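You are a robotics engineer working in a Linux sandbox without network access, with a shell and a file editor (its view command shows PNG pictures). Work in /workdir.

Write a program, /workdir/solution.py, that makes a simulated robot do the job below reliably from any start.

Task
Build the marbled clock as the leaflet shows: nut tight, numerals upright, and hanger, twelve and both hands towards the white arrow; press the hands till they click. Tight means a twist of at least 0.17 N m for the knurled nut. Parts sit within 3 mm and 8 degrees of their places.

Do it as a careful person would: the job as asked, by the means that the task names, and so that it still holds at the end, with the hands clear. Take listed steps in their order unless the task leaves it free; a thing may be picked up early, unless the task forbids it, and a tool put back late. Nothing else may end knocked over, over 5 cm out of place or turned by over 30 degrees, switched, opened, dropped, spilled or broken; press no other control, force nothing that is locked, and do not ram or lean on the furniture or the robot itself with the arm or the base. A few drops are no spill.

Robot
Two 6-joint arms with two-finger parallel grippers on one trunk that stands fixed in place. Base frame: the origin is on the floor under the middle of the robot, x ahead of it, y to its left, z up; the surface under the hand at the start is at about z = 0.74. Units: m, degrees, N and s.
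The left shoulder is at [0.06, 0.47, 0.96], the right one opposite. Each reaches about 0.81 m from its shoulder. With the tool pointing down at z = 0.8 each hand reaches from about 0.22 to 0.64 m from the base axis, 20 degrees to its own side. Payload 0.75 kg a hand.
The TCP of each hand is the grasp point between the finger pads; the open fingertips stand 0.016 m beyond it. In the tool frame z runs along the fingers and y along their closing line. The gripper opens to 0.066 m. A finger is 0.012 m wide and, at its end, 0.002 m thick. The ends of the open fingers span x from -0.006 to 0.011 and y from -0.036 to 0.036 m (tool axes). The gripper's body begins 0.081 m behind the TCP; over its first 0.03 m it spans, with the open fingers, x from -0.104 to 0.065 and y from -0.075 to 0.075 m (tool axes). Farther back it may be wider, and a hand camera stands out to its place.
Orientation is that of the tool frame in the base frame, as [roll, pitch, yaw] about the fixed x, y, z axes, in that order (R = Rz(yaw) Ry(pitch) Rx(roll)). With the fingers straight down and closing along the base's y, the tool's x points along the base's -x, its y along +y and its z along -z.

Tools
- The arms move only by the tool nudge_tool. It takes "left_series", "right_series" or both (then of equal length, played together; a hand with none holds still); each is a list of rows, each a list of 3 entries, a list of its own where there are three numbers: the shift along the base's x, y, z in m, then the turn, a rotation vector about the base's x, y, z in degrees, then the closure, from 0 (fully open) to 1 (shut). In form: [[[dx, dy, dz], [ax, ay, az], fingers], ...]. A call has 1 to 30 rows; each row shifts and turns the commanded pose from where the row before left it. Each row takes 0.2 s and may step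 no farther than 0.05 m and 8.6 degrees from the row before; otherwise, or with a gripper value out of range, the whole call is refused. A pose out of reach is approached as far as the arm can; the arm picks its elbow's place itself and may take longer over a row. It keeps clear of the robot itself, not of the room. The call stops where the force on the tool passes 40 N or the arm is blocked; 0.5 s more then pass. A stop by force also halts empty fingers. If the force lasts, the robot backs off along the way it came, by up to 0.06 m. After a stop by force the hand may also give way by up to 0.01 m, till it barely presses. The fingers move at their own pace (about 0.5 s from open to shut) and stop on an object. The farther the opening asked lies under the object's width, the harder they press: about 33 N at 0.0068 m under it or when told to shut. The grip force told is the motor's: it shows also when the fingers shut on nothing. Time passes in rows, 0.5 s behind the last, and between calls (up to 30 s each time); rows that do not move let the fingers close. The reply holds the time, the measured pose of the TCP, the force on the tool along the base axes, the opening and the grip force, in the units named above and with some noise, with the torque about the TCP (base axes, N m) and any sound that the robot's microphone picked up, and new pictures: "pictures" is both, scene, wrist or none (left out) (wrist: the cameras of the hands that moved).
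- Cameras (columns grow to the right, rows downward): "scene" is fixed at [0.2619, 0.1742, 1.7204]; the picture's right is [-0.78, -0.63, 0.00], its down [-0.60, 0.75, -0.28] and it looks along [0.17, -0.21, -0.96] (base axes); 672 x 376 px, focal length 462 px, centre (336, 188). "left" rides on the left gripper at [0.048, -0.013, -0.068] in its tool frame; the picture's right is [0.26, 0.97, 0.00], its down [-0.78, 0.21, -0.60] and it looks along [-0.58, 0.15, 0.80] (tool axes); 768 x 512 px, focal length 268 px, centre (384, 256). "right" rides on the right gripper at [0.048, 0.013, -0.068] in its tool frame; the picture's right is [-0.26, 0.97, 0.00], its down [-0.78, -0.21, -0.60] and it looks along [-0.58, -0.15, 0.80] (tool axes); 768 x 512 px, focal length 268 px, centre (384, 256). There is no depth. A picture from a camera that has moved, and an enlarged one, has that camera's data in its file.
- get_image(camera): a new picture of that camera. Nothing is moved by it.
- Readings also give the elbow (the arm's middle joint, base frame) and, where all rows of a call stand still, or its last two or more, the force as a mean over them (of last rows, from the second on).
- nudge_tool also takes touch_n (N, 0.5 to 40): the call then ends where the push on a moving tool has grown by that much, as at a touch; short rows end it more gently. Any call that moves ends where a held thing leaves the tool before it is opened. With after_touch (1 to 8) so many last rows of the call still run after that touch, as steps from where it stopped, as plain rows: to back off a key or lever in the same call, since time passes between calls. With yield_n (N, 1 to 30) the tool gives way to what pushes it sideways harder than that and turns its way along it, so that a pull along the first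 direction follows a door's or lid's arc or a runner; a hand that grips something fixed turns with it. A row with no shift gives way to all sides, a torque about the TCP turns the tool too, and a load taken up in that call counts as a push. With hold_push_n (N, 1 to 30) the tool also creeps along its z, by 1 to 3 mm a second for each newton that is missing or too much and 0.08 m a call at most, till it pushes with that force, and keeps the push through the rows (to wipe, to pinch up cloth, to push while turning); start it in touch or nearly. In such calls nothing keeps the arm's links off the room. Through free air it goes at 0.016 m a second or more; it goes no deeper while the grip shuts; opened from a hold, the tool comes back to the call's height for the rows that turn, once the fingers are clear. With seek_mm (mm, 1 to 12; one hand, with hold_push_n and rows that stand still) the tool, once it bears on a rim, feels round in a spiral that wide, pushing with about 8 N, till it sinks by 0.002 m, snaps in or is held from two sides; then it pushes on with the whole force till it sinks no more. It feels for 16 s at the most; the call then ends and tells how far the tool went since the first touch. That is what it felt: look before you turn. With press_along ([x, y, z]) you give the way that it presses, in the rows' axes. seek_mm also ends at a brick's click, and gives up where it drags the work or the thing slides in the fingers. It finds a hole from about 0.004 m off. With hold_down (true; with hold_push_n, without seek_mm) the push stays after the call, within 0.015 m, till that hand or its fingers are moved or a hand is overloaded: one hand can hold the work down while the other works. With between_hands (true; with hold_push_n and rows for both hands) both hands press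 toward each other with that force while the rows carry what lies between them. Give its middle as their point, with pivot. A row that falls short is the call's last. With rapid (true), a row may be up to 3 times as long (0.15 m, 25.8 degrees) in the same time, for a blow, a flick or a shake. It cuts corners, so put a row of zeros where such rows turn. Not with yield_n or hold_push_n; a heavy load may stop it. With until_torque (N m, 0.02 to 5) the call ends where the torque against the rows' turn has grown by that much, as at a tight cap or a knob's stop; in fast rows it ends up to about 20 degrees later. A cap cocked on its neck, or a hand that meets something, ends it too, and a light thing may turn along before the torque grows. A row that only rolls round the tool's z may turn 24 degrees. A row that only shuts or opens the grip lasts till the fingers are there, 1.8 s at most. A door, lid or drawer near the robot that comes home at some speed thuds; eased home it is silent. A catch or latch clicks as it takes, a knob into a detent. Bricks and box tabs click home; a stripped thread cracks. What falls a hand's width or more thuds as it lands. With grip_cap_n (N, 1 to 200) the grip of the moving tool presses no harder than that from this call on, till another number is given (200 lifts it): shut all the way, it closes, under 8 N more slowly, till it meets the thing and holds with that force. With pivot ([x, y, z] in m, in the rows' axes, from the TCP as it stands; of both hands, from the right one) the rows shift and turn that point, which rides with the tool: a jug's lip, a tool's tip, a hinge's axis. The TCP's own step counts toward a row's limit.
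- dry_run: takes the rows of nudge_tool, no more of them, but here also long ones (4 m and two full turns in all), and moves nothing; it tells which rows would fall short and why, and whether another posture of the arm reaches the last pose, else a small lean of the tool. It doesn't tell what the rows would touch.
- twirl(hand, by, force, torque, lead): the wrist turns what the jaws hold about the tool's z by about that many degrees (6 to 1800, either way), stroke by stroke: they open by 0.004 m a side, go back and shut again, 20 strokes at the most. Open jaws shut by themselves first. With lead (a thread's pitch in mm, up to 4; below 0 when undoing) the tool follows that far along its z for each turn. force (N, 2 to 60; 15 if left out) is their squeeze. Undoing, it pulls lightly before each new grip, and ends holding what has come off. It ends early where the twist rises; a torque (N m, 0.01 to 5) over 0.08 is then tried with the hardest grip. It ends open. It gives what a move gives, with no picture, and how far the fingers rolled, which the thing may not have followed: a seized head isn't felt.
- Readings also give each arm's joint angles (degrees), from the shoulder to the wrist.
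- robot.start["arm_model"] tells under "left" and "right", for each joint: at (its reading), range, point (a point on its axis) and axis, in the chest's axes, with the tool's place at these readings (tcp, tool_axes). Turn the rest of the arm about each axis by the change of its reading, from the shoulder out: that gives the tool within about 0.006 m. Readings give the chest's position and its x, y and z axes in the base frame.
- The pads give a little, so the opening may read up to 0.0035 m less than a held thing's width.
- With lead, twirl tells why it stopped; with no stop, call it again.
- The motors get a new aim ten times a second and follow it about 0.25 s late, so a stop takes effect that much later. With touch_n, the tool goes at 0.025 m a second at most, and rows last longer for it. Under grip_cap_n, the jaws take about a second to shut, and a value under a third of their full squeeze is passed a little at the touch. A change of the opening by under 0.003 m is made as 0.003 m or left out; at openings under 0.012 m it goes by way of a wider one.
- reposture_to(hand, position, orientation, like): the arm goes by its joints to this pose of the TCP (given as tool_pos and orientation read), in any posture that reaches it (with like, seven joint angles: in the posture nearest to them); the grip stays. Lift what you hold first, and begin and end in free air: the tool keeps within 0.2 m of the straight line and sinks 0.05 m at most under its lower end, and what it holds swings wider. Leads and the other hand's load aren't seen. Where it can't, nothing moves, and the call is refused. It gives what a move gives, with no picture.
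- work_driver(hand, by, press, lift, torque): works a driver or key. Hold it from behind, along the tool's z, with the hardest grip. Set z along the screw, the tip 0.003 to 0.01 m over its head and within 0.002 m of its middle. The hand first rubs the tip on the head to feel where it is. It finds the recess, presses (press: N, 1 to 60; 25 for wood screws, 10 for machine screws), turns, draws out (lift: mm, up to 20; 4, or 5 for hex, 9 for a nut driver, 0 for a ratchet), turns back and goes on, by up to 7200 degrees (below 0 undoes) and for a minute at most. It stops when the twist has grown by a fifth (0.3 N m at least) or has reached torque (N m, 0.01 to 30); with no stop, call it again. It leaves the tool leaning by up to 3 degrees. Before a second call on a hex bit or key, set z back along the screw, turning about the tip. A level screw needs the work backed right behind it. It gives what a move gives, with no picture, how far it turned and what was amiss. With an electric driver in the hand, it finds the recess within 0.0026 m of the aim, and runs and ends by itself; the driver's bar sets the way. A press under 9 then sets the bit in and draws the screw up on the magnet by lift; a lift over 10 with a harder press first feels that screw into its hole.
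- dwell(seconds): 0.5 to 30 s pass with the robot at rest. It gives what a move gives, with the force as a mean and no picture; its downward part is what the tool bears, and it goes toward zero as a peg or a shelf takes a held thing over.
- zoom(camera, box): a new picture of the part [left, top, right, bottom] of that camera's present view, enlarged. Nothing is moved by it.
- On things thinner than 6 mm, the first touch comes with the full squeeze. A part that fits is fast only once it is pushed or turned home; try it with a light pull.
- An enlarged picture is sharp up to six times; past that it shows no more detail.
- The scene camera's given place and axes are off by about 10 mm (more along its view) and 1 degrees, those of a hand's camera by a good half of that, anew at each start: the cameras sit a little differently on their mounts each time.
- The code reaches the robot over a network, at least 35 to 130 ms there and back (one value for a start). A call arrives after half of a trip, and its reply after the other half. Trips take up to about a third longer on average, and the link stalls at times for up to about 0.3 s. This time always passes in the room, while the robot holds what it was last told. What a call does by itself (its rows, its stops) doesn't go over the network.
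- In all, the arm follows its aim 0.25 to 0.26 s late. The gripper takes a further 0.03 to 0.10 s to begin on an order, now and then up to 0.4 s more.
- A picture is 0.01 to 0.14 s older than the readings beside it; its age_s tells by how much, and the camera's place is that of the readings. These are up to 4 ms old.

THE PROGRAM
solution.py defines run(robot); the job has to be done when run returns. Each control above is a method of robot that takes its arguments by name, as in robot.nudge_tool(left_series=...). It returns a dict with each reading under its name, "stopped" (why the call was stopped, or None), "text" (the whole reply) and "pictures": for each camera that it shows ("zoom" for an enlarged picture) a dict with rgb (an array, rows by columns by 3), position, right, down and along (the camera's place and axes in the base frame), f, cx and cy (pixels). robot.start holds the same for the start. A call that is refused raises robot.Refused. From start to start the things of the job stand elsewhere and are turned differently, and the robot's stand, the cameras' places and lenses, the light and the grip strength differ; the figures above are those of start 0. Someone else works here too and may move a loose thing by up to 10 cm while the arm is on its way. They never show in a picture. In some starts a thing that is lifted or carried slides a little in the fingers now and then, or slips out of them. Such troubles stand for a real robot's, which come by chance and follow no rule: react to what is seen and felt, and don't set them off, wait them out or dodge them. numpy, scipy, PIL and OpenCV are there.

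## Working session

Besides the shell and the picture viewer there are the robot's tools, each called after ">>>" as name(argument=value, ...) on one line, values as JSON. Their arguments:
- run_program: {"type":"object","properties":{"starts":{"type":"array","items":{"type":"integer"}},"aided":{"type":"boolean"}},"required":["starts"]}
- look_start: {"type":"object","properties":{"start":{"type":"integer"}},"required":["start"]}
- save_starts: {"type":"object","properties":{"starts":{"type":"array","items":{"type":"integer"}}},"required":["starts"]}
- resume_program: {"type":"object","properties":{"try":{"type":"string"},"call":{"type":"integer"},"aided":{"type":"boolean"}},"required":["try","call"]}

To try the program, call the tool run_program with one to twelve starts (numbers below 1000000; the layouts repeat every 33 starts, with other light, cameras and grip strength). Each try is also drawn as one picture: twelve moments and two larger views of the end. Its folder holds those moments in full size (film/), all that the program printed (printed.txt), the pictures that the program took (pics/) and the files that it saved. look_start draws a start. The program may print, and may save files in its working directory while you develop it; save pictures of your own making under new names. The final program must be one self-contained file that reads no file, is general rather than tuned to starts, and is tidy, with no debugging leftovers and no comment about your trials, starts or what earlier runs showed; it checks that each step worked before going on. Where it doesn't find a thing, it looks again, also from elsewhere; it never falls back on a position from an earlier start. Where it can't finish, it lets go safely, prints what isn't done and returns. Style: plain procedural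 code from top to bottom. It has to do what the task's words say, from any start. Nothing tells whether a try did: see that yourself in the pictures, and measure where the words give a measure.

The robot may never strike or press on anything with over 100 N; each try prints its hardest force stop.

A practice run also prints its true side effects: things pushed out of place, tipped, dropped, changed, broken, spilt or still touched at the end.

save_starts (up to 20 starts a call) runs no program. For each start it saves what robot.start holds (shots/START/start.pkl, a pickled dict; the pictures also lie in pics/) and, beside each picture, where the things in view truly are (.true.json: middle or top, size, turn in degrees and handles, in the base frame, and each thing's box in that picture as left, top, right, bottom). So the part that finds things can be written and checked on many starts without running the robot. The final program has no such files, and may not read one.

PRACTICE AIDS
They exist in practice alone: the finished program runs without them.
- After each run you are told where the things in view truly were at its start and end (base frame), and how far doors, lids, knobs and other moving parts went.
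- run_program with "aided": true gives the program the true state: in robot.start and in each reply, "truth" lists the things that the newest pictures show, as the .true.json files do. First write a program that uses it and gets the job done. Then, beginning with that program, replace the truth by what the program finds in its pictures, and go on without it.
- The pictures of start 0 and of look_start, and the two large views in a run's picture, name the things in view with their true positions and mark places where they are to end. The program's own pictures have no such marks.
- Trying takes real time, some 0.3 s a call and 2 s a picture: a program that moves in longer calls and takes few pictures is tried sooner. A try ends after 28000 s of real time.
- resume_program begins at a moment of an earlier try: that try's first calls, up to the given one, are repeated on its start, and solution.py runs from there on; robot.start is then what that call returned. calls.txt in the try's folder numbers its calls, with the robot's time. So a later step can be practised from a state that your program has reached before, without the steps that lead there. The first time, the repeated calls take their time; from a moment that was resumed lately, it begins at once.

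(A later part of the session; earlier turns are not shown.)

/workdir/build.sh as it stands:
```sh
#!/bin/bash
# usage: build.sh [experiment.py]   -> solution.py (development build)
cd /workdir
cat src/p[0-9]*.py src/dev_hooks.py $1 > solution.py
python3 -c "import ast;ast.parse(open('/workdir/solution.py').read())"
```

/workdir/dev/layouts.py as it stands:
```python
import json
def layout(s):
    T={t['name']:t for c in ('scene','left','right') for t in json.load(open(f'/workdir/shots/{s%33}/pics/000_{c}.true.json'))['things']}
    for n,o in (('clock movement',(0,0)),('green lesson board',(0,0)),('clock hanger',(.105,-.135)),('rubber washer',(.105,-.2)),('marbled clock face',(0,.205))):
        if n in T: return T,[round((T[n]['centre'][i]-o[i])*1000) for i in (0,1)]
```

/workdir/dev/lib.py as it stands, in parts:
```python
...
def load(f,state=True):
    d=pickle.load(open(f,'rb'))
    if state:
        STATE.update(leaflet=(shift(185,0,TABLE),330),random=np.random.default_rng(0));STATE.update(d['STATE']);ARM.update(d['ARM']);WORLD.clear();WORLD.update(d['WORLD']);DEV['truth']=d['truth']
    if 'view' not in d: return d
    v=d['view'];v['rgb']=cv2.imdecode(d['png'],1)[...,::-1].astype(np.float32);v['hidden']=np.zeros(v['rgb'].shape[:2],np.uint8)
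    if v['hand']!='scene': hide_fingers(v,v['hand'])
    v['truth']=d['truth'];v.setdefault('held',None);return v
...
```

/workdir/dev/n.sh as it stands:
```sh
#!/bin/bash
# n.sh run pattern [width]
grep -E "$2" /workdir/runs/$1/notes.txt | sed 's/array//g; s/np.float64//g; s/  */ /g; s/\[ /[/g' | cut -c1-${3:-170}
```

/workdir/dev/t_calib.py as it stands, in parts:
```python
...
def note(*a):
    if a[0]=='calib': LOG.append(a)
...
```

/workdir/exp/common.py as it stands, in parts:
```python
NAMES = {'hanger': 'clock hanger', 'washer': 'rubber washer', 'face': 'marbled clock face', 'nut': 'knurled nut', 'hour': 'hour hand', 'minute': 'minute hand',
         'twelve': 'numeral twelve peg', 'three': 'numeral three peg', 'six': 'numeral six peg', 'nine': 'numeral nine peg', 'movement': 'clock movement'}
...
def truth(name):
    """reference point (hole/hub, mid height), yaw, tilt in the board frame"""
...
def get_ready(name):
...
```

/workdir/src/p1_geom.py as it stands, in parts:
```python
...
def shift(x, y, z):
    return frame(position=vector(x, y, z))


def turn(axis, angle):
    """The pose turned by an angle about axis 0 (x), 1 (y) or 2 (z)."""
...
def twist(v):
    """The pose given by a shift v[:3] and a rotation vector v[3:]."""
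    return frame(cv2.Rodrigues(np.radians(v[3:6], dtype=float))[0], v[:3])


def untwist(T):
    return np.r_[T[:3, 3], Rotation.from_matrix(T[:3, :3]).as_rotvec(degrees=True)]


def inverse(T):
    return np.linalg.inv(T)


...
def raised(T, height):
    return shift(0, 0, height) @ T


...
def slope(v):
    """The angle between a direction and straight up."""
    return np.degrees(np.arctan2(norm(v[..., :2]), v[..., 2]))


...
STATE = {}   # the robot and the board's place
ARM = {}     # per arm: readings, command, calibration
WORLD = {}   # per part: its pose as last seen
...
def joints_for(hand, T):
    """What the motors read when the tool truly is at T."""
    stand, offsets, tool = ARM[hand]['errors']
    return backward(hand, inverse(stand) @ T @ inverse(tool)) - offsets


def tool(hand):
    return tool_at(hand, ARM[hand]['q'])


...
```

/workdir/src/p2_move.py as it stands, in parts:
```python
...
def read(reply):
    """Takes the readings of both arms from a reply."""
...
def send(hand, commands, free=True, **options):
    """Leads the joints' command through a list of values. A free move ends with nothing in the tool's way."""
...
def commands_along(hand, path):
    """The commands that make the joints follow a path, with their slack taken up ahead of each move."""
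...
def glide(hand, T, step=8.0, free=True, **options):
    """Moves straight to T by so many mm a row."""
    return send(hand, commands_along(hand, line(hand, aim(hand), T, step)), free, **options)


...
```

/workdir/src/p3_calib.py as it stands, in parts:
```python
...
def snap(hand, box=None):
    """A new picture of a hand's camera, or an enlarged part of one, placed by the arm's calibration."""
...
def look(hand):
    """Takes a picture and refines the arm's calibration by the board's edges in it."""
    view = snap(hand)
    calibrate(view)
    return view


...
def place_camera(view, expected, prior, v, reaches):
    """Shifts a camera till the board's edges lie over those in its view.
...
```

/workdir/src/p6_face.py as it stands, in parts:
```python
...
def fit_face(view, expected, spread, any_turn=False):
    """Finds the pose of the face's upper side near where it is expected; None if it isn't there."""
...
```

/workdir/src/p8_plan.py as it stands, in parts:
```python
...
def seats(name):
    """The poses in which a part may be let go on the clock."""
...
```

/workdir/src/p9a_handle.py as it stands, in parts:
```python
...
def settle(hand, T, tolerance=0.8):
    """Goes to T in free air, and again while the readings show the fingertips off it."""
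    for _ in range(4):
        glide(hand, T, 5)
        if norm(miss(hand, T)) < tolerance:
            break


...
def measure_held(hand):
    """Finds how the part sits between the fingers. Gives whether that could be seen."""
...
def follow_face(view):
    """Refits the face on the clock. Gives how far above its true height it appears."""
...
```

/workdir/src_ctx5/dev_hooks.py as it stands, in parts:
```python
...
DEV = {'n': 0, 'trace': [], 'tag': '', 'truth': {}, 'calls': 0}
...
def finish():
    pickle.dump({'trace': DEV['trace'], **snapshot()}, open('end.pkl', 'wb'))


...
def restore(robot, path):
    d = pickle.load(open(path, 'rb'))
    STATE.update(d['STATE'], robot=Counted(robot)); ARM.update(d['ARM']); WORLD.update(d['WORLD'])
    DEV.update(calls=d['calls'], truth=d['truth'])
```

```bash
cd /workdir && dev/n.sh 033_start27 "trial|held |face " 420
```

```text
 723.9 held nut [0.54 -2.09 0.93 -0.88 0.41 0.3 ] outline 1.0 share 0.92 match 1.0 opening 23.6
 728.3 face [-1.31 1.57 782.11 -0.07 0.02 2.68] 63 15 99
 728.3 held nut [-0.05 0.04 -0.05 0.23 0.67 -0.31] outline 0.95 share 0.88 match 1.0 opening 23.6
 751.2 trial 0 0 at [2.44 -2.81 0.73] [1.2 -1.18 792.83] 18.9 ['the left tool went since the first touch: [0.0, 0.0, -0.0009]']
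 754.2 face [-1.05 1.54 782.23 -0.11 0.08 4.05] 66 18 98
 754.2 held nut [0.34 -0.86 0.95 -2.09 -0.4 9.87] outline 0.93 share 0.95 match 1.0 opening 22.2
 772.0 trial 2 0 at [-0.27 -1.24 15.49] [-1.29 0.3 807.72] 14.3 ['the left tool went since the first touch: [-0.0087, 0.0026, -0.006]', 'stopped in row 2 (left hand): it sank and bears again, or is held from two sides; the commanded pose is now the measured one']
 774.9 face [-1.29 1.75 782.2 -0.18 0.08 3.89] 67 28 111
 774.9 held nut [-0.01 -0.03 0.04 0.93 0.73 1.34] outline 0.98 share 0.93 match 1.0 opening 22.2
 784.9 trial -2 0 at [1.92 -3.45 1.43] [0.71 -1.65 793.63] 6.7 ['the left tool went since the first touch: [-0.0017, 0.0012, -0.014]', 'stopped in row 2 (left hand): it sank and bears again, or is held from two sides; the commanded pose is now the measured one']
 787.8 face [-1.29 1.64 782.13 -0.21 0.03 3.94] 63 32 117
 787.8 held nut [0.03 -0.12 0.21 -1.28 -0.32 0.08] outline 0.95 share 0.94 match 1.0 opening 22.2
 798.5 trial 0 2 at [1.27 -1.1 7. ] [0. 0.57 799.14] 7.4 ['the left tool went since the first touch: [-0.0027, 0.0002, -0.0094]', 'stopped in row 2 (left hand): it sank and bears again, or is held from two sides; the commanded pose is now the measured one']
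 801.4 face [-1.31 1.83 782.15 -0.24 0.05 3.79] 65 38 121
 801.4 held nut [0.03 -0.01 0.1 -0.39 -0.1 0.08] outline 1.0 share 0.91 match 1.0 opening 22.2
 820.0 trial 0 -2 at [12.21 -12.56 7.36] [11.19 -10.44 799.51] 15.0 ['the left tool went since the first touch: [0.0039, -0.0048, -0.0142]', 'stopped in row 2 (left hand): it sank and bears again, or is held from two sides; the commanded pose is now the measured one']
 823.0 face [-1.28 1.63 782.14 -0.11 0.08 3.49] 57 36 116
 823.0 held nut [-0.01 0.02 -0.06 0.62 0.11 0.12] outline 0.95 share 0.95 match 1.0 opening 22.2
 839.8 trial 2 2 at [-0.16 -0.92 15.05] [-1.42 0.71 807.19] 13.1 ['the left tool went since the first touch: [-0.0042, -0.0014, -0.0062]', 'stopped in row 2 (left hand): it sank and bears again, or is held from two sides; the commanded pose is now the measured one']
 842.7 face [-1.17 1.55 782.17 -0.16 0.06 3.03] 65 23 111
 842.7 held nut [0. -0.05 0.11 -0.09 -0.08 0.24] outline 0.96 share 0.97 match 1.0 opening 22.2
 851.9 trial -2 -2 at [1.04 -3.63 2.03] [-0.05 -2.05 794.19] 4.9 ['the left tool went since the first touch: [-0.0003, 0.0008, -0.0133]', 'stopped in row 2 (left hand): it sank and bears again, or is held from two sides; the commanded pose is now the measured one']
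 854.8 face [-1.2 1.65 782.16 -0.14 0.06 3.56] 64 32 117
 854.8 held nut [0.02 -0.06 0.12 -0.75 -0.4 0.07] outline 0.88 share 0.9 match 1.0 opening 22.2
 864.6 trial 0 0 at [0.98 -1.87 6.37] [-0.18 -0.19 798.53] 6.5 ['the left tool went since the first touch: [-0.0031, 0.0008, -0.01]', 'stopped in row 2 (left hand): it sank and bears again, or is held from two sides; the commanded pose is now the measured one']
 867.7 face [-1.19 1.83 782.18 -0.22 -0. 3.42] 70 35 120
 867.7 held nut [0.01 -0.01 0. -0.23 -0.2 0.02] outline 1.0 share 0.96 match 1.0 opening 22.2
```

```bash
cd /workdir && cat > exp/e16.py <<'E'


def run(robot):
    restore(robot, '/workdir/runs/031_start27/cp_hour.pkl')
    name = 'minute'
    hand, seat, entry = get_ready(name)
    arm = ARM[hand]
    for k, (bx, by) in enumerate([(0, 0), (1.5, 0), (-1.5, 0), (0, 1.5), (0, -1.5), (0, 0)] * 2):
        T = shift(bx, by, 0) @ seat @ inverse(arm['grip'])
        settle(hand, raised(T, entry + 4), 1.5)
        glide(hand, raised(T, entry - 2.5), 2, False)
        log = [(inverse(seat) @ tool(hand) @ arm['grip'])[:3, 3].round(1)]
        for r in (1.5, 2.5, 3.5, 3.5, 2.5, 1.5):
            if log[-1][2] < entry - 1.2:
                break
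            a = np.arange(1, 13) * 30.0
            path = joints_for(hand, turn(2, a) @ shift(r, 0, 0) @ turn(2, -a) @ raised(T, entry - 2.5))
            if k % 2:
                send(hand, commands_along(hand, path), False)
            else:
                send(hand, path + arm['lag'] + arm['slack'], False)
            log.append((inverse(seat) @ tool(hand) @ arm['grip'])[:3, 3].round(1))
        note('trial', k % 2, bx, by, *log)
        if name in STATE['clicked']:
            break
        glide(hand, raised(T, entry + 10), 3, False)
        offset = follow_face(look(hand))
        measure_held(hand)
        seat = raised(seats(name)[0], offset)
    finish()
E
./build.sh "exp/common.py exp/e16.py"
```

```text
(no output)
```

>>> resume_program(try="031_start27", call=1066, aided=true)

```text
start 27: the program ran to its end; ended at 1641 s after 153 calls; force stops 0; side effects: clock minute is still touched; picture: runs/034_start27/film.png
truly, at the start (base frame, m): clock hanger middle [0.605, -0.035, 0.761], turned -90.0 degrees; rubber washer middle [0.605, -0.1, 0.761], turned 90.0 degrees; marbled clock face middle [0.5, 0.305, 0.786], turned -65.0 degrees; numeral twelve peg middle [0.444, 0.112, 0.76], turned -150.0 degrees; numeral three peg middle [0.431, 0.159, 0.76], turned -24.0 degrees; numeral six peg middle [0.553, -0.124, 0.76], turned -129.0 degrees; numeral nine peg middle [0.403, -0.14, 0.76], turned 44.0 degrees; knurled nut middle [0.448, -0.121, 0.756], turned 36.0 degrees; hour hand middle [0.369, 0.102, 0.756], turned 149.0 degrees; minute hand middle [0.471, 0.021, 0.757], turned 119.0 degrees; clock movement middle [0.5, 0.1, 0.78], turned -90.0 degrees; green lesson board middle [0.5, 0.1, 0.761], turned -90.0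 degrees; thin pin middle [0.386, 0.485, 0.774], turned 90.0 degrees; thick pin middle [0.424, 0.485, 0.774], turned 90.0 degrees; folded paint shirt middle [0.48, -0.335, 0.771], turned -89.0 degrees; thick pin middle [0.465, 0.486, 0.774], turned 90.0 degrees
truly, at the end (base frame, m): marbled clock face middle [0.498, 0.1, 0.778], turned -88.0 degrees; numeral twelve peg middle [0.56, 0.103, 0.783], turned -88.0 degrees; numeral three peg middle [0.5, 0.039, 0.783], turned -88.0 degrees; numeral six peg middle [0.437, 0.099, 0.783], turned -88.0 degrees; numeral nine peg middle [0.496, 0.162, 0.783], turned -88.0 degrees; knurled nut middle [0.499, 0.101, 0.786], turned 38.0 degrees; hour hand middle [0.511, 0.101, 0.797], turned -88.0 degrees; minute hand middle [0.517, 0.104, 0.823], turned -89.0 degrees; green lesson board middle [0.499, 0.1, 0.761], turned -90.0 degrees; leaflet middle [0.781, 0.112, 0.873], turned -92.0 degrees; folded paint shirt middle [0.48, -0.335, 0.771], turned -89.0 degrees; folded paint shirt middle [0.49, -0.331, 0.75], turned -91.0 degrees
```

```bash
cd /workdir && dev/n.sh 034_start27 "trial|held |face " 420
```

```text
1402.4 held minute [1.05 -0.46 0.25 0.38 -0.23 -1.83] outline 0.98 share 0.95 match 1.0 opening 15.6
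1408.2 face [-0.63 -0.02 782. -0.08 0.02 2. ] 65 0 71
1408.2 held minute [0.05 0.19 0.98 -0.09 0.46 -0.09] outline 0.73 share 0.88 match 1.0 opening 15.6
1422.0 trial 0 0 0 [1.7 -0.1 5.5] [2. -0.6 5.4] [2.9 -1.1 5.1] [2.4 -0.7 1.7]
1423.6 face [-0.93 0.64 782.2 -0.06 0.02 2. ] 60 0 65
1423.6 held minute [-0.03 -0.09 -0.57 0.44 -0.15 0.02] outline 0.86 share 0.84 match 1.0 opening 15.6
1432.2 trial 1 1.5 0 [2.7 -0.2 4.6] [2.6 -1. 4.1] [3. -1.6 1.7]
1433.7 face [-1.1 0.69 782.12 -0.09 0.04 2. ] 58 0 66
1433.7 held minute [0.03 -0.02 0.39 0.39 0.21 0.02] outline 0.84 share 0.79 match 1.0 opening 15.6
1454.7 trial 0 -1.5 0 [-1.9 -0. 5. ] [-1.5 -0.5 4.9] [0.7 -1.6 4.8] [1.6 -1.9 5.6] [1.3 -1.8 5. ] [0.9 -1.6 5. ] [0.9 -1.6 5. ]
1456.5 face [-0.67 0.42 782.03 -0.06 -0. 2. ] 58 0 66
1456.5 held minute [0.02 0.02 -0.16 -0.54 -0.29 0.07] outline 0.74 share 0.9 match 1.0 opening 15.6
1477.9 trial 1 0 1.5 [0.2 -0.1 4.5] [2.8 -1. 5.5] [3. -0.6 5. ] [4.7 -1.3 5.1] [3.5 -0.9 4.7] [3.7 -0.8 4.8] [2.8 0.4 5. ]
1479.4 face [-0.6 0.58 782.12 -0.08 0.03 2. ] 60 0 65
1479.4 held minute [-0.03 -0.04 0.18 0.43 0.15 0.05] outline 0.73 share 0.84 match 1.0 opening 15.6
1496.2 trial 0 0 -1.5 [0.3 -2.7 4.9] [2.4 -4.4 5. ] [2. -4.3 5. ] [3.5 -2.6 4.2] [2.8 -1.8 2.1]
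1497.7 face [-1.08 0.32 782.04 -0.08 0.04 2. ] 59 0 68
1497.7 held minute [0.17 0.08 0.45 -0.03 0.79 -0.08] outline 0.81 share 0.83 match 1.0 opening 15.6
1520.4 trial 1 0 0 [0.6 -0.4 5.3] [0.2 -2.1 5.5] [0.9 -3.6 5.3] [1.5 -3.3 5.4] [2. -5. 5.3] [0.3 -3.7 5.6] [1.6 -3.1 5.4]
1522.0 face [-0.79 0.26 782.13 -0.05 0.01 2. ] 61 0 67
1522.0 held minute [-0.17 -0.04 -0.41 -0.49 -0.86 0.2 ] outline 0.84 share 0.87 match 1.0 opening 15.6
1544.1 trial 0 0 0 [0.9 -0.3 4.7] [0.9 0. 4.7] [2.7 -0.5 4.7] [3.5 -0.8 4.6] [3.7 0.6 4.7] [3.3 0.6 4.7] [3.2 0.6 4.8]
1545.8 face [-0.72 0.35 782.06 -0.07 0.02 2. ] 55 0 66
1545.8 held minute [0.01 -0.08 0.01 0.05 0.13 0.09] outline 0.82 share 0.81 match 1.0 opening 15.6
1556.6 trial 1 1.5 0 [2.8 1. 4.7] [3.3 -0.4 5.1] [3.1 -1.4 1.5]
1558.2 face [-1.45 0.71 782.06 -0.06 0.02 2. ] 61 0 68
1558.2 held minute [-0.02 0.02 0.09 -0.41 -0.2 0.06] outline 0.86 share 0.81 match 1.0 opening 15.6
1579.3 trial 0 -1.5 0 [-0.5 -0.3 4.9] [-0.2 -1.1 5. ] [0.7 -2.4 4.9] [1.2 -2.9 4.9] [1.6 -3. 4.9] [0.7 -2.1 5. ] [0.5 -2. 5.1]
1581.1 face [-1.03 0.45 782.12 -0.07 0. 2. ] 62 0 69
1581.1 held minute [0.06 0.04 -0.13 0.2 0.04 -0.07] outline 0.77 share 0.89 match 1.0 opening 15.6
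1591.0 trial 1 0 1.5 [2.1 1.2 4.6] [2.9 -0.2 4.7] [3.1 -0.9 2.6]
1592.5 face [-1.01 0.78 782.08 -0.09 0.03 2.01] 61 0 69
1592.5 held minute [-0.04 -0.07 -0.15 -0.25 0.02 0.1 ] outline 0.7 share 0.89 match 1.0 opening 15.6
1614.6 trial 0 0 -1.5 [-0. -2.5 4.5] [0.6 -2.8 4.3] [2.5 -4.9 4.6] [2.3 -3.7 4.5] [3.3 -3.9 4.4] [2.4 -2.6 4.6] [2.2 -2.2 4.7]
1616.4 face [-0.86 0.69 782.05 -0.07 0.01 2. ] 59 0 66
1616.4 held minute [0.02 0.03 0.14 0.13 -0.1 0.01] outline 0.77 share 0.87 match 1.0 opening 15.6
1639.1 trial 1 0 0 [0.9 -1.1 4.8] [2.5 -0.4 4.8] [1.9 -0.4 4.8] [3.4 -1.1 4.7] [4.3 -0.4 4.7] [2.9 -1.1 3.7] [1.9 -1. 4.1]
1640.7 face [-1.3 0.75 782.05 -0.09 0.04 2. ] 63 0 71
1640.7 held minute [-0.01 -0.03 -0.22 -0.29 -0.14 0.07] outline 0.68 share 0.87 match 1.0 opening 15.6
```

```bash
cd /workdir && cat > /tmp/a.py <<'E'
exec(open('/workdir/dev/lib.py').read())
exec(open('/workdir/exp/common.py').read())
run=sys.argv[1]
os.chdir('runs/'+run)
for f in sorted(glob.glob('v*.pkl')):
    v=load(f)
    h=v['hand']; n=v['held']
    if n is None or 'over' not in v['tag'] and 'held' not in v['tag'] or v['f']>400: continue
    if NAMES[n] not in DEV['truth']: continue
    P=tool(h)@ARM[h]['grip']
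    t=truth(n)
    eye=v['camera'][:3,3]-P[:3,3]
    print(f,n,h,'est',P[:3,3].round(1),'err',(P[:3,3]-t[0]).round(1),'tilt',round(slope(P[:3,2]),1),t[2],'eye',eye.round(),'toolx',tool(h)[:3,0].round(2), 'face',(WORLD['face'][:2,3]-truth('face')[0][:2]).round(1) if STATE['face_on'] else '')
E
python3 /tmp/a.py 034_start27 | sed 's/  */ /g'; for s in 27 4 14; do python3 /tmp/a.py 031_start$s | sed 's/  */ /g'; done
```

```text
v003.pkl minute left est [-91.7 107. 787.7] err [ 0.1 -0. -0.3] tilt 2.0 1 eye [-14. 13. 83.] toolx [0.33 0.84 0.44] face [0.2 0.6]
v004.pkl minute left est [ -4.4 4. 822. ] err [0.6 0.4 0. ] tilt 0.5 3 eye [13. 12. 83.] toolx [ 0.86 -0.31 0.42] face [0.2 0.6]
v005.pkl minute left est [ -4.4 3.9 821.8] err [ 0.6 0.3 -0.2] tilt 0.5 3 eye [13. 12. 83.] toolx [ 0.86 -0.31 0.41] face [ 0.4 -0. ]
v006.pkl minute left est [ -1.4 2.9 822.2] err [0.6 0.3 1.2] tilt 0.4 2 eye [11. 12. 82.] toolx [ 0.85 -0.31 0.43] face [ 0.4 -0. ]
v007.pkl minute left est [ -1.5 2.9 822.1] err [0.5 0.3 1.1] tilt 0.4 2 eye [11. 12. 82.] toolx [ 0.85 -0.31 0.43] face [0.1 0.6]
v008.pkl minute left est [ -2.2 2.7 822. ] err [ 0.8 1.1 -0. ] tilt 0.1 2 eye [12. 13. 83.] toolx [ 0.85 -0.3 0.43] face [0.1 0.6]
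v009.pkl minute left est [ -2.2 2.8 822.1] err [0.8 0.2 0.1] tilt 0.1 2 eye [12. 13. 83.] toolx [ 0.85 -0.3 0.43] face [-0.1 0.7]
v010.pkl minute left est [ -4.7 1. 823.7] err [0.3 0.4 0.7] tilt 0.5 1 eye [12. 14. 82.] toolx [ 0.85 -0.29 0.43] face [-0.1 0.7]
v011.pkl minute left est [ -4.8 1.1 823.7] err [0.2 0.5 0.7] tilt 0.6 1 eye [12. 14. 82.] toolx [ 0.85 -0.29 0.43] face [0.3 0.4]
v012.pkl minute left est [ -1. 4.3 823.7] err [1. 0.7 0.7] tilt 0.3 1 eye [12. 13. 82.] toolx [ 0.86 -0.3 0.42] face [0.3 0.4]
v013.pkl minute left est [ -1.1 4.1 823.7] err [0.9 0.5 0.7] tilt 0.3 1 eye [12. 13. 82.] toolx [ 0.86 -0.3 0.42] face [0.4 0.6]
v014.pkl minute left est [ -1. -0.1 825.1] err [-0. 0.3 0.1] tilt 0.2 1 eye [12. 14. 82.] toolx [ 0.85 -0.3 0.43] face [0.4 0.6]
v015.pkl minute left est [ -1. -0.1 825. ] err [ 1. 0.3 -0. ] tilt 0.2 1 eye [12. 14. 82.] toolx [ 0.85 -0.3 0.43] face [-0.1 0.3]
v016.pkl minute left est [ -2.5 0. 825. ] err [1.5 0.4 1. ] tilt 0.4 1 eye [10. 14. 82.] toolx [ 0.85 -0.29 0.44] face [-0.1 0.3]
v017.pkl minute left est [ -2.7 -0.1 825. ] err [1.3 0.3 1. ] tilt 0.4 1 eye [10. 14. 82.] toolx [ 0.85 -0.29 0.44] face [0.2 0.3]
v018.pkl minute left est [ -1.3 3.1 822. ] err [0.7 0.5 0. ] tilt 0.2 1 eye [12. 13. 82.] toolx [ 0.85 -0.3 0.43] face [0.2 0.3]
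v019.pkl minute left est [ -1.2 3. 822.1] err [0.8 0.4 0.1] tilt 0.2 1 eye [12. 13. 82.] toolx [ 0.85 -0.3 0.43] face [0.3 0.3]
v020.pkl minute left est [ -1.4 2.6 822.2] err [ 0.6 -0. 0.2] tilt 0.4 1 eye [12. 13. 82.] toolx [ 0.85 -0.3 0.42] face [1.3 0.3]
v021.pkl minute left est [ -1.3 2.6 822.2] err [ 0.7 -0.1 0.2] tilt 0.4 1 eye [12. 13. 82.] toolx [ 0.85 -0.3 0.42] face [0.6 0.7]
v022.pkl minute left est [ -3.6 0.8 822.6] err [0.4 0.2 0.6] tilt 0.1 1 eye [12. 12. 82.] toolx [ 0.85 -0.31 0.42] face [-0.4 0.7]
v023.pkl minute left est [ -3.6 0.8 822.8] err [0.4 0.2 0.8] tilt 0.1 1 eye [12. 12. 82.] toolx [ 0.85 -0.31 0.42] face [-0. 0.4]
v024.pkl minute left est [ -2.3 4. 821.1] err [0.7 0.4 0.1] tilt 0.2 1 eye [12. 12. 82.] toolx [ 0.85 -0.31 0.42] face [-0. 0.4]
v025.pkl minute left est [ -2.4 3.9 821.2] err [0.6 0.3 0.2] tilt 0.2 1 eye [12. 12. 82.] toolx [ 0.85 -0.31 0.42] face [-0. 0.8]
v026.pkl minute left est [ -2.6 1. 822. ] err [ 0.4 0.4 -0. ] tilt 0.2 2 eye [12. 12. 83.] toolx [ 0.85 -0.31 0.42] face [-0. 0.8]
v027.pkl minute left est [ -2.8 0.9 822.1] err [0.2 0.3 0.1] tilt 0.2 2 eye [12. 12. 83.] toolx [ 0.85 -0.31 0.42] face [0.1 0.7]
v028.pkl minute left est [ -3. 4.3 823.3] err [0.9 0.7 0.3] tilt 0.2 1 eye [12. 12. 82.] toolx [ 0.85 -0.31 0.42] face [1.1 0.7]
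v029.pkl minute left est [ -3. 4.3 823.5] err [1. 0.6 0.5] tilt 0.2 1 eye [12. 12. 82.] toolx [ 0.85 -0.31 0.42] face [0.7 0.8]
v053.pkl hanger right est [-120.3 -73.1 778.2] err [-0.3 0.9 -0.8] tilt 0.2 1 eye [-15. -13. 95.] toolx [0.72 0. 0.69] face 
v062.pkl hanger left est [ -1.1 4. 821.1] err [-0.1 -0. 0.1] tilt 0.4 1 eye [28. 16. 84.] toolx [ 0.96 -0.02 0.26] face 
v072.pkl washer right est [ 3. -1.8 822.5] err [-0. 0.2 -1.5] tilt 0.3 6 eye [ -4. -21. 99.] toolx [0.59 0.49 0.64] face 
v081.pkl washer left est [ 0.6 1.2 822.8] err [-0.4 0.2 -0.2] tilt 0.7 3 eye [18. 3. 87.] toolx [ 0.26 -0.84 0.47] face 
v094.pkl twelve left est [-120.8 -73. 786.7] err [0.2 0. 3.7] tilt 0.1 1 eye [25. 4. 80.] toolx [ 0.82 -0.51 0.26] face 
v103.pkl three left est [-122.6 72.9 787.4] err [-0.6 -0.1 4.4] tilt 0.6 1 eye [17. 20. 80.] toolx [0.95 0.17 0.26] face 
v112.pkl minute left est [-88.1 105.1 782.6] err [0.9 1.1 4.6] tilt 0.7 5 eye [ 10. -11. 85.] toolx [-0.37 -0.83 0.42] face 
v133.pkl face left est [-33.1 193.4 823.1] err [-2.1 -0.6 8.1] tilt 19.8 22 eye [-47. 79. 80.] toolx [0.67 0.25 0.7 ] face 
v134.pkl face left est [ -5.1 4.1 817.5] err [-0.1 -0.9 4.5] tilt 1.4 2 eye [19. 89. 86.] toolx [ 0.94 -0.01 0.35] face 
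v135.pkl face left est [ -5.1 4.1 817.5] err [-0.1 -0.9 4.5] tilt 1.4 2 eye [19. 89. 86.] toolx [ 0.94 -0.01 0.35] face 
v140.pkl nut left est [ -0.4 2.5 828.5] err [-0.4 -0.5 0.5] tilt 0.7 1 eye [11. 11. 88.] toolx [ 0.28 -0.76 0.59] face [-0.1 -0.1]
v154.pkl twelve left est [ 35.3 7.9 802.7] err [ 0.3 -0.1 2.7] tilt 0.5 1 eye [14. 12. 83.] toolx [ 0.86 -0.3 0.4 ] face [ 0.2 -0.5]
v163.pkl three left est [-22.6 -45.3 801.3] err [0.4 0.7 4.3] tilt 0.5 1 eye [15. 9. 82.] toolx [ 0.79 -0.46 0.41] face [0.8 0.9]
v172.pkl six right est [-82.8 -12.8 804.1] err [0.2 0.2 3.1] tilt 0.4 2 eye [ 3. -12. 96.] toolx [0.63 0.53 0.56] face [0.9 0.6]
v181.pkl nine right est [-117.6 -106.5 782.9] err [0.4 0.5 3.9] tilt 0.4 1 eye [14. 24. 92.] toolx [0.08 0.97 0.25] face [1.1 0.7]
v190.pkl nine left est [-27.1 46. 805.1] err [-0.1 0. 4.1] tilt 0.9 1 eye [11. 26. 81.] toolx [0.83 0.5 0.25] face [1.1 0.7]
v200.pkl hour left est [ -5.2 2. 819.1] err [0.8 0.2 0.1] tilt 1.1 1 eye [ 1. 19. 83.] toolx [0.84 0.36 0.41] face [0.2 0.2]
v209.pkl minute left est [-93.1 106.3 788.2] err [ 0.6 0.3 -0.8] tilt 1.6 0 eye [-13. 14. 83.] toolx [0.33 0.84 0.43] face [0.2 0.6]
v210.pkl minute left est [ -3.9 2.2 822.2] err [1.1 0.6 0.2] tilt 0.4 2 eye [13. 11. 83.] toolx [ 0.85 -0.31 0.41] face [0.2 0.6]
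v211.pkl minute left est [ -4.2 2.1 822.1] err [0.8 0.5 0.1] tilt 0.5 2 eye [13. 11. 83.] toolx [ 0.86 -0.31 0.41] face [-0.2 0.5]
v212.pkl minute left est [ -3. 1.4 813.6] err [-0. 0.8 0.6] tilt 0.5 1 eye [13. 12. 82.] toolx [ 0.85 -0.3 0.42] face [-0.2 0.5]
v213.pkl minute left est [ -0.2 1.8 816.2] err [ 1.8 -0.4 7.2] tilt 0.3 12 eye [12. 13. 83.] toolx [ 0.85 -0.29 0.43] face [0.8 0.5]
v053.pkl hanger left est [ 0.7 -1.8 825.2] err [-0.3 0.2 -0.8] tilt 0.9 1 eye [-11. 10. 92.] toolx [0.71 0.02 0.7 ] face 
v063.pkl washer right est [ -0.9 -3. 816.6] err [ 0.1 0. -2.4] tilt 0.5 6 eye [17. -3. 95.] toolx [0.71 0.61 0.35] face 
v076.pkl washer left est [ 1.5 -0.4 818.8] err [-0.5 0.6 -1.2] tilt 0.4 176 eye [ 9. -20. 91.] toolx [-0.02 -0.95 0.32] face 
v089.pkl six left est [-119.8 -102.1 785.5] err [ 0.2 -0.1 4.5] tilt 0.6 1 eye [ -5. -13. 89.] toolx [-0.79 -0.44 0.43] face 
v096.pkl face left est [ -1.5 207.5 822. ] err [0.5 0.5 9. ] tilt 0.6 1 eye [ 25. -61. 89.] toolx [0.75 0.35 0.57] face 
v097.pkl face left est [ -3.1 3.3 821.2] err [-0.1 0.3 5.2] tilt 0.5 0 eye [ -2. -67. 92.] toolx [ 0.82 -0.01 0.57] face 
v098.pkl face left est [ -3.3 3.3 821.1] err [-0.3 0.3 5.1] tilt 0.4 0 eye [ -2. -66. 92.] toolx [ 0.82 -0.01 0.57] face 
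v103.pkl nut right est [ -0.3 -1.7 818.4] err [0.7 0.3 0.4] tilt 0.8 3 eye [ 8. -9. 92.] toolx [0.27 0.79 0.56] face [-0.3 -0. ]
v117.pkl twelve left est [ 38.8 4.2 806.9] err [-0.2 0.2 1.9] tilt 0.1 1 eye [ 8. 7. 92.] toolx [ 0.87 -0.21 0.44] face [0.4 0.5]
v127.pkl three right est [-120.2 -45.7 787.7] err [-0.2 0.3 4.7] tilt 0.6 1 eye [ 40. -77. 29.] toolx [ 0.42 -0.57 -0.7 ] face [-0.4 0.2]
v135.pkl three left est [ 10. -39.4 803.5] err [0. 0.6 4.5] tilt 0.2 0 eye [ -6. -26. 85.] toolx [-0.53 -0.81 0.26] face [-0.4 0.2]
v144.pkl six left est [-38.9 0.3 803.8] err [0.1 0.3 1.8] tilt 0.3 1 eye [ 7. -10. 91.] toolx [-0.79 0.13 0.6 ] face [0.4 0.7]
v153.pkl nine left est [ -2.7 88.2 808. ] err [0.3 0.2 4. ] tilt 0.4 2 eye [ 9. -6. 92.] toolx [ 0.25 -0.86 0.45] face [ 0.4 -0.1]
v166.pkl nine left est [ 6.7 87.8 804. ] err [0.7 0.8 5. ] tilt 0.6 0 eye [ 8. 7. 89.] toolx [-0.02 -0.81 0.58] face [0.5 0.1]
v175.pkl hour right est [ -1.2 -0.1 828.4] err [-0.2 0.5 1.4] tilt 0.5 1 eye [-43. -66. 45.] toolx [-0.35 -0.74 -0.58] face [0.6 0.2]
v053.pkl hanger right est [ -0.8 -2.5 812.5] err [ 0.2 0.5 -0.5] tilt 0.8 2 eye [-7. -8. 98.] toolx [ 0.83 -0. 0.56] face 
v064.pkl washer right est [ 2. -0.4 821.3] err [-0. 0.6 -1.7] tilt 0.3 2 eye [ 8. -5. 100.] toolx [0.31 0.85 0.43] face 
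v087.pkl face left est [ -0.4 207.4 821.9] err [0.6 0.4 3.9] tilt 0.3 2 eye [-36. 74. 88.] toolx [0.75 0.35 0.57] face 
v088.pkl face left est [ -0.6 1.3 822.8] err [ 0.4 -0.7 4.8] tilt 0.2 0 eye [-1. 80. 90.] toolx [ 0.83 -0.02 0.56] face 
v089.pkl face left est [ -0.7 1.7 822.9] err [ 0.3 -0.3 4.9] tilt 0.2 0 eye [-1. 80. 90.] toolx [ 0.83 -0.02 0.56] face 
v094.pkl nut right est [ 3.1 2.6 826.8] err [0.1 0.6 0.8] tilt 0.5 3 eye [ 4. -13. 98.] toolx [0.27 0.8 0.54] face [0.1 0.3]
v108.pkl twelve right est [ -91. -135.8 786. ] err [0. 0.2 4. ] tilt 0.4 1 eye [-29. 17. 93.] toolx [ 0.51 -0.51 0.7 ] face [0. 0.5]
v117.pkl twelve left est [ 60. 23.9 807.3] err [ 0. -0.1 4.3] tilt 0.5 1 eye [10. -9. 87.] toolx [ 0.14 -0.89 0.44] face [0. 0.5]
v126.pkl three right est [ -3.3 -86.8 803.3] err [-0.3 0.2 4.3] tilt 0.2 2 eye [ 9. 2. 97.] toolx [0.15 0.9 0.4 ] face [-0.1 -0.3]
v135.pkl six right est [-80.5 -14.3 803.9] err [0.5 0.7 1.9] tilt 0.2 2 eye [ 8. -4. 99.] toolx [0.73 0.57 0.39] face [0.3 1.1]
v145.pkl nine right est [ -6.2 41.2 801.6] err [0.8 2.2 4.6] tilt 0.5 1 eye [ 3. -15. 97.] toolx [0.28 0.78 0.56] face [0.3 0.7]
v147.pkl nine right est [-118.9 -106.2 786.7] err [0.1 0.8 3.7] tilt 0.7 1 eye [10. -3. 98.] toolx [-0.51 0.67 0.54] face [0.4 0.4]
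v156.pkl nine left est [ 17.9 82.2 805.8] err [-0.1 0.2 4.8] tilt 0.4 1 eye [ 0. -13. 88.] toolx [-0.57 -0.7 0.44] face [0.4 0.4]
v165.pkl hour right est [ -0. -1.5 816.7] err [-0. -0.5 0.7] tilt 0.7 1 eye [-11. -12. 97.] toolx [0.76 0.32 0.57] face [-0. 0.1]
v174.pkl minute left est [-113.2 30. 786.4] err [-0.1 0.3 -1.6] tilt 0.4 0 eye [-27. 1. 84.] toolx [-0.89 0.38 0.25] face [0.5 0.3]
v175.pkl minute left est [ 0.3 2. 825.7] err [ 0.3 0. -0.3] tilt 0.5 1 eye [27. 0. 82.] toolx [ 0.89 -0.37 0.27] face [0.5 0.3]
v176.pkl minute left est [ 0.5 2.3 825.6] err [ 0.5 0.3 -0.4] tilt 0.6 1 eye [27. 0. 82.] toolx [ 0.89 -0.37 0.27] face [0.3 0.6]
v177.pkl minute left est [ 1.1 0.5 809.6] err [0.1 0.5 0.6] tilt 0.6 2 eye [27. 2. 82.] toolx [ 0.89 -0.36 0.28] face [-0.7 0.6]
```

```bash
cd /workdir && cat > exp/e17.py <<'E'


def probe(hand, seat, tag):
    view = snap(hand)
    prior = np.diag(1 / np.array([3, 3, 3, 1, 1, 1.]) ** 2)
    count, share, v, information = place_camera(view, view['camera'], prior, np.zeros(6), (5, 3, 2))
    true_camera = view['camera'] @ twist(v)
    P = tool(hand) @ ARM[hand]['grip']
    Q = true_camera @ inverse(view['camera']) @ P
    F = fit_face(view, WORLD['face'], [3, 3, 2, 1, 1, 3])
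    F2 = true_camera @ inverse(view['camera']) @ F
    note('trial', tag, 'read', (inverse(seat) @ P)[:3, 3].round(1), 'byboard', (inverse(seat) @ Q)[:3, 3].round(1), 'byface', ((inverse(F) @ P)[:3, 3] - [0, 0, 26.5]).round(1),
         'face', untwist(F2)[:5].round(1), 'truth', truth(ARM[hand]['holds'])[0].round(1), truth('face')[0][:2], 'F', ARM[hand]['force'])


def run(robot):
    restore(robot, '/workdir/runs/031_start27/cp_hour.pkl')
    name = 'minute'
    hand, seat, entry = get_ready(name)
    arm = ARM[hand]
    for k, (bx, by) in enumerate([(-1.5, 0), (0, 2), (0, -2)]):
        T = shift(bx, by, 0) @ seat @ inverse(arm['grip'])
        settle(hand, raised(T, entry + 6), 1.0)
        for h in (4, 2, 0, -2, -4, -6, -2, 2, 6):
            glide(hand, raised(T, entry + h), 2, False)
            probe(hand, seat, (bx, by, h))
        if name in STATE['clicked']:
            break
    finish()
E
./build.sh "exp/common.py exp/e17.py"
```

```text
(no output)
```

>>> resume_program(try="031_start27", call=1066, aided=true)

```text
start 27: the program ran to its end; ended at 1448 s after 80 calls; force stops 0; side effects: clock minute is still touched; picture: runs/035_start27/film.png
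truly, at the start (base frame, m): clock hanger middle [0.605, -0.035, 0.761], turned -90.0 degrees; rubber washer middle [0.605, -0.1, 0.761], turned 90.0 degrees; marbled clock face middle [0.5, 0.305, 0.786], turned -65.0 degrees; numeral twelve peg middle [0.444, 0.112, 0.76], turned -150.0 degrees; numeral three peg middle [0.431, 0.159, 0.76], turned -24.0 degrees; numeral six peg middle [0.553, -0.124, 0.76], turned -129.0 degrees; numeral nine peg middle [0.403, -0.14, 0.76], turned 44.0 degrees; knurled nut middle [0.448, -0.121, 0.756], turned 36.0 degrees; hour hand middle [0.369, 0.102, 0.756], turned 149.0 degrees; minute hand middle [0.471, 0.021, 0.757], turned 119.0 degrees; clock movement middle [0.5, 0.1, 0.78], turned -90.0 degrees; green lesson board middle [0.5, 0.1, 0.761], turned -90.0 degrees; thin pin middle [0.386, 0.485, 0.774], turned 90.0 degrees; thick pin middle [0.424, 0.485, 0.774], turned 90.0 degrees; folded paint shirt middle [0.48, -0.335, 0.771], turned -89.0 degrees; thick pin middle [0.465, 0.486, 0.774], turned 90.0 degrees
truly, at the end (base frame, m): marbled clock face middle [0.5, 0.099, 0.778], turned -88.0 degrees; numeral twelve peg middle [0.561, 0.101, 0.783], turned -88.0 degrees; numeral three peg middle [0.501, 0.037, 0.783], turned -89.0 degrees; numeral six peg middle [0.437, 0.097, 0.783], turned -88.0 degrees; numeral nine peg middle [0.497, 0.161, 0.783], turned -88.0 degrees; knurled nut middle [0.5, 0.099, 0.786], turned 38.0 degrees; hour hand middle [0.512, 0.1, 0.797], turned -88.0 degrees; minute hand middle [0.519, 0.098, 0.82], turned -89.0 degrees; green lesson board middle [0.499, 0.1, 0.761], turned -90.0 degrees; leaflet middle [0.781, 0.112, 0.873], turned -92.0 degrees; folded paint shirt middle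 [0.48, -0.335, 0.771], turned -89.0 degrees; folded paint shirt middle [0.49, -0.331, 0.75], turned -91.0 degrees
```

```bash
cd /workdir && dev/n.sh 035_start27 "trial" 420 | cut -c13-
```

```text
 (-1.5, 0, 4) read [-4.4 2.7 8. ] byboard [-4.3 2.3 7.9] byface [-4.7 2.2 8.2] face [-0.2 0.1 781.9 -0.3 0.2] truth [-6. 1.6 816. ] [-1. 0.] F [-8.4 7.8 2.8]
 (-1.5, 0, 2) read [-3.2 1.8 7.4] byboard [-3.2 1.3 7.2] byface [-3.4 0.9 7.5] face [-0.4 0.3 781.8 -0.6 0.1] truth [-5. 0.6 815. ] [-1. 0.] F [0.3 -1.6 3.7]
 (-1.5, 0, 0) read [-3.7 1.7 6.2] byboard [-3.7 1. 5.6] byface [-3.9 1. 6.3] face [-0.4 -0.1 781.5 -0.5 0.2] truth [-5. 0.6 814. ] [-1. 0.] F [1.3 -2.2 3.2]
 (-1.5, 0, -2) read [-3.8 1.5 4.9] byboard [-3.3 1.1 5. ] byface [-3.8 0.6 5. ] face [-0.1 0.5 782.2 -0.5 0.1] truth [-5. 0.6 813. ] [-1. 0.] F [-0.2 -0.1 6.1]
 (-1.5, 0, -4) read [-2.8 0.7 4.8] byboard [-3.1 0.2 4.5] byface [-3.1 -0.2 4.9] face [-0.5 0.3 781.7 -0.6 0.1] truth [-4. -0.4 813. ] [-1. -1.] F [-0.7 -0.6 6.6]
 (-1.5, 0, -6) read [-2.2 -0. 4.4] byboard [-2.3 -0.4 4.4] byface [-2.7 -0.6 4.9] face [-0.2 0. 781.6 -0.6 0.3] truth [-3. -0.4 813. ] [-1. -1.] F [1.3 -1.8 8.5]
 (-1.5, 0, -2) read [-3.3 2.1 4.9] byboard [-3. 1.6 4.8] byface [-3.3 1.4 5. ] face [-0.3 0.1 782. -0.4 0.1] truth [-4. 1.6 813. ] [-1. -1.] F [-0.2 -1.2 -4.8]
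 (-1.5, 0, 2) read [-4.3 2.9 5.6] byboard [-4.2 2.5 4.9] byface [-4.3 2.2 5.3] face [-0.3 0.2 781.9 -0.5 0.1] truth [-5. 2.6 813. ] [-1. -1.] F [-2.1 1. -5.3]
 (-1.5, 0, 6) read [-4.4 3. 7.4] byboard [-4.1 2.6 7.2] byface [-4.6 2.3 7.6] face [-0.1 0.1 781.8 -0.6 0.2] truth [-5. 2.6 815. ] [-1. -1.] F [-0.8 -0.1 -6. ]
 (0, 2, 4) read [0.2 2.8 9.6] byboard [0.3 2.2 9.4] byface [0.2 1.8 10.1] face [-0.4 0.1 781.6 -0.7 0.2] truth [-1. 1.6 818. ] [-1. -1.] F [3.2 -0.4 4.3]
 (0, 2, 2) read [0.2 3.1 8.5] byboard [0.3 2.9 8.5] byface [0. 2.5 8.7] face [-0.2 0.2 782. -0.4 0.1] truth [-1. 2.6 817. ] [-1. -1.] F [2.7 -1.3 3.4]
 (0, 2, 0) read [0. 3.1 6.5] byboard [0.2 2.6 6.2] byface [0. 2. 6.5] face [-0.3 0.3 781.9 -0.6 0. ] truth [-1. 2.6 814. ] [-1. -1.] F [2.9 -1.2 3.6]
 (0, 2, -2) read [0.3 2.8 4.5] byboard [0.5 2.5 5. ] byface [0.5 1.9 5. ] face [-0.4 0.4 782.1 -0.5 -0.2] truth [-1. 1.6 813. ] [-1. -1.] F [1.4 -0.8 3.7]
 (0, 2, -4) read [0.7 2.2 4.8] byboard [0.7 1.6 4.3] byface [0.8 1.5 5. ] face [-0.6 -0.2 781.5 -0.6 0. ] truth [0. 1.6 813. ] [-1. -1.] F [1.9 -1.1 6.8]
 (0, 2, -6) read [1.1 1.4 4.7] byboard [1.2 1.2 4.4] byface [1.2 1. 5. ] face [-0.5 -0.1 781.6 -0.6 0. ] truth [0. 0.6 813. ] [-1. -1.] F [-0.7 1.3 7.3]
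 (0, 2, -2) read [-0.2 1.6 5. ] byboard [0.1 1.4 4.8] byface [-0.1 1. 5. ] face [-0.3 0.1 782. -0.5 -0. ] truth [-1. 0.6 813. ] [-1. -1.] F [3.9 -2.7 -5.2]
 (0, 2, 2) read [-1.2 2.6 6. ] byboard [-1. 2.3 5.7] byface [-1.4 2.2 5.9] face [-0.2 -0. 782. -0.4 0.1] truth [-2. 1.6 814. ] [-1. -1.] F [0.3 -0.9 -6.7]
 (0, 2, 6) read [-1. 2.4 10.6] byboard [-0.8 1.9 10.2] byface [-1.3 1.7 10.6] face [-0.2 -0. 781.8 -0.5 0.2] truth [-2. 1.6 818. ] [-1. -1.] F [1.2 -2.1 -6.3]
 (0, -2, 4) read [-1.2 0. 9.7] byboard [-1.1 -0.6 9.1] byface [-1.1 -0.4 9.6] face [-0.5 -0.3 781.7 -0.4 0.1] truth [-2. -0.4 817. ] [-1. -1.] F [-6.6 7.1 1.8]
 (0, -2, 2) read [-2.5 0.7 4.9] byboard [-2. 0.4 4.8] byface [-2.6 0.4 5. ] face [-0. -0. 782.1 -0.4 0.2] truth [-3. -0.4 813. ] [-1. -1.] F [-3.8 5.4 3. ]
 (0, -2, 0) read [-2.3 0.7 4.8] byboard [-2. 0.4 4.9] byface [-2.5 0.3 4.9] face [-0. 0. 782.2 -0.4 0.1] truth [-3. -0.4 813. ] [-1. -1.] F [-7.5 8.2 4.6]
 (0, -2, -2) read [-1.8 0.2 4.9] byboard [-1.5 -0.1 4.8] byface [-2.2 -0.3 4.9] face [0.1 0.1 782.1 -0.4 0.2] truth [-3. -0.4 813. ] [-1. -1.] F [-7.2 8.8 7.1]
 (0, -2, -4) read [-1. -0.7 4.6] byboard [-1. -1.3 4.6] byface [-1. -1.2 4.8] face [-0.4 -0.2 781.9 -0.4 -0.1] truth [-2. -1.4 813. ] [-1. -1.] F [-5. 6.4 6.9]
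 (0, -2, -6) read [-0.2 -1.8 4.6] byboard [-0.1 -2.1 4.6] byface [-0.4 -2.1 4.8] face [-0.2 -0.1 782. -0.4 -0. ] truth [-1. -2.4 813. ] [0. -1.] F [-5.8 7.1 8.3]
 (0, -2, -2) read [0.3 -1.9 5.7] byboard [0. -2.5 5.1] byface [-0.1 -2. 5.6] face [-0.4 -0.6 781.6 -0.3 0.1] truth [-1. -2.4 814. ] [0. -1.] F [0. 1.3 -3.5]
 (0, -2, 2) read [-1.1 -1.3 7.1] byboard [-0.7 -1.7 6.8] byface [-1.1 -1.7 6.9] face [-0.1 -0.1 782. -0.4 0.1] truth [-2. -2.4 815. ] [0. -1.] F [2.3 -2. -5.1]
 (0, -2, 6) read [-1.5 -1.5 11.7] byboard [-1.2 -2. 11. ] byface [-1.6 -1.8 11.5] face [-0.2 -0.4 781.7 -0.5 0.1] truth [-2. -2.4 819. ] [0. -1.] F [2.4 -3.4 -5.8]
```

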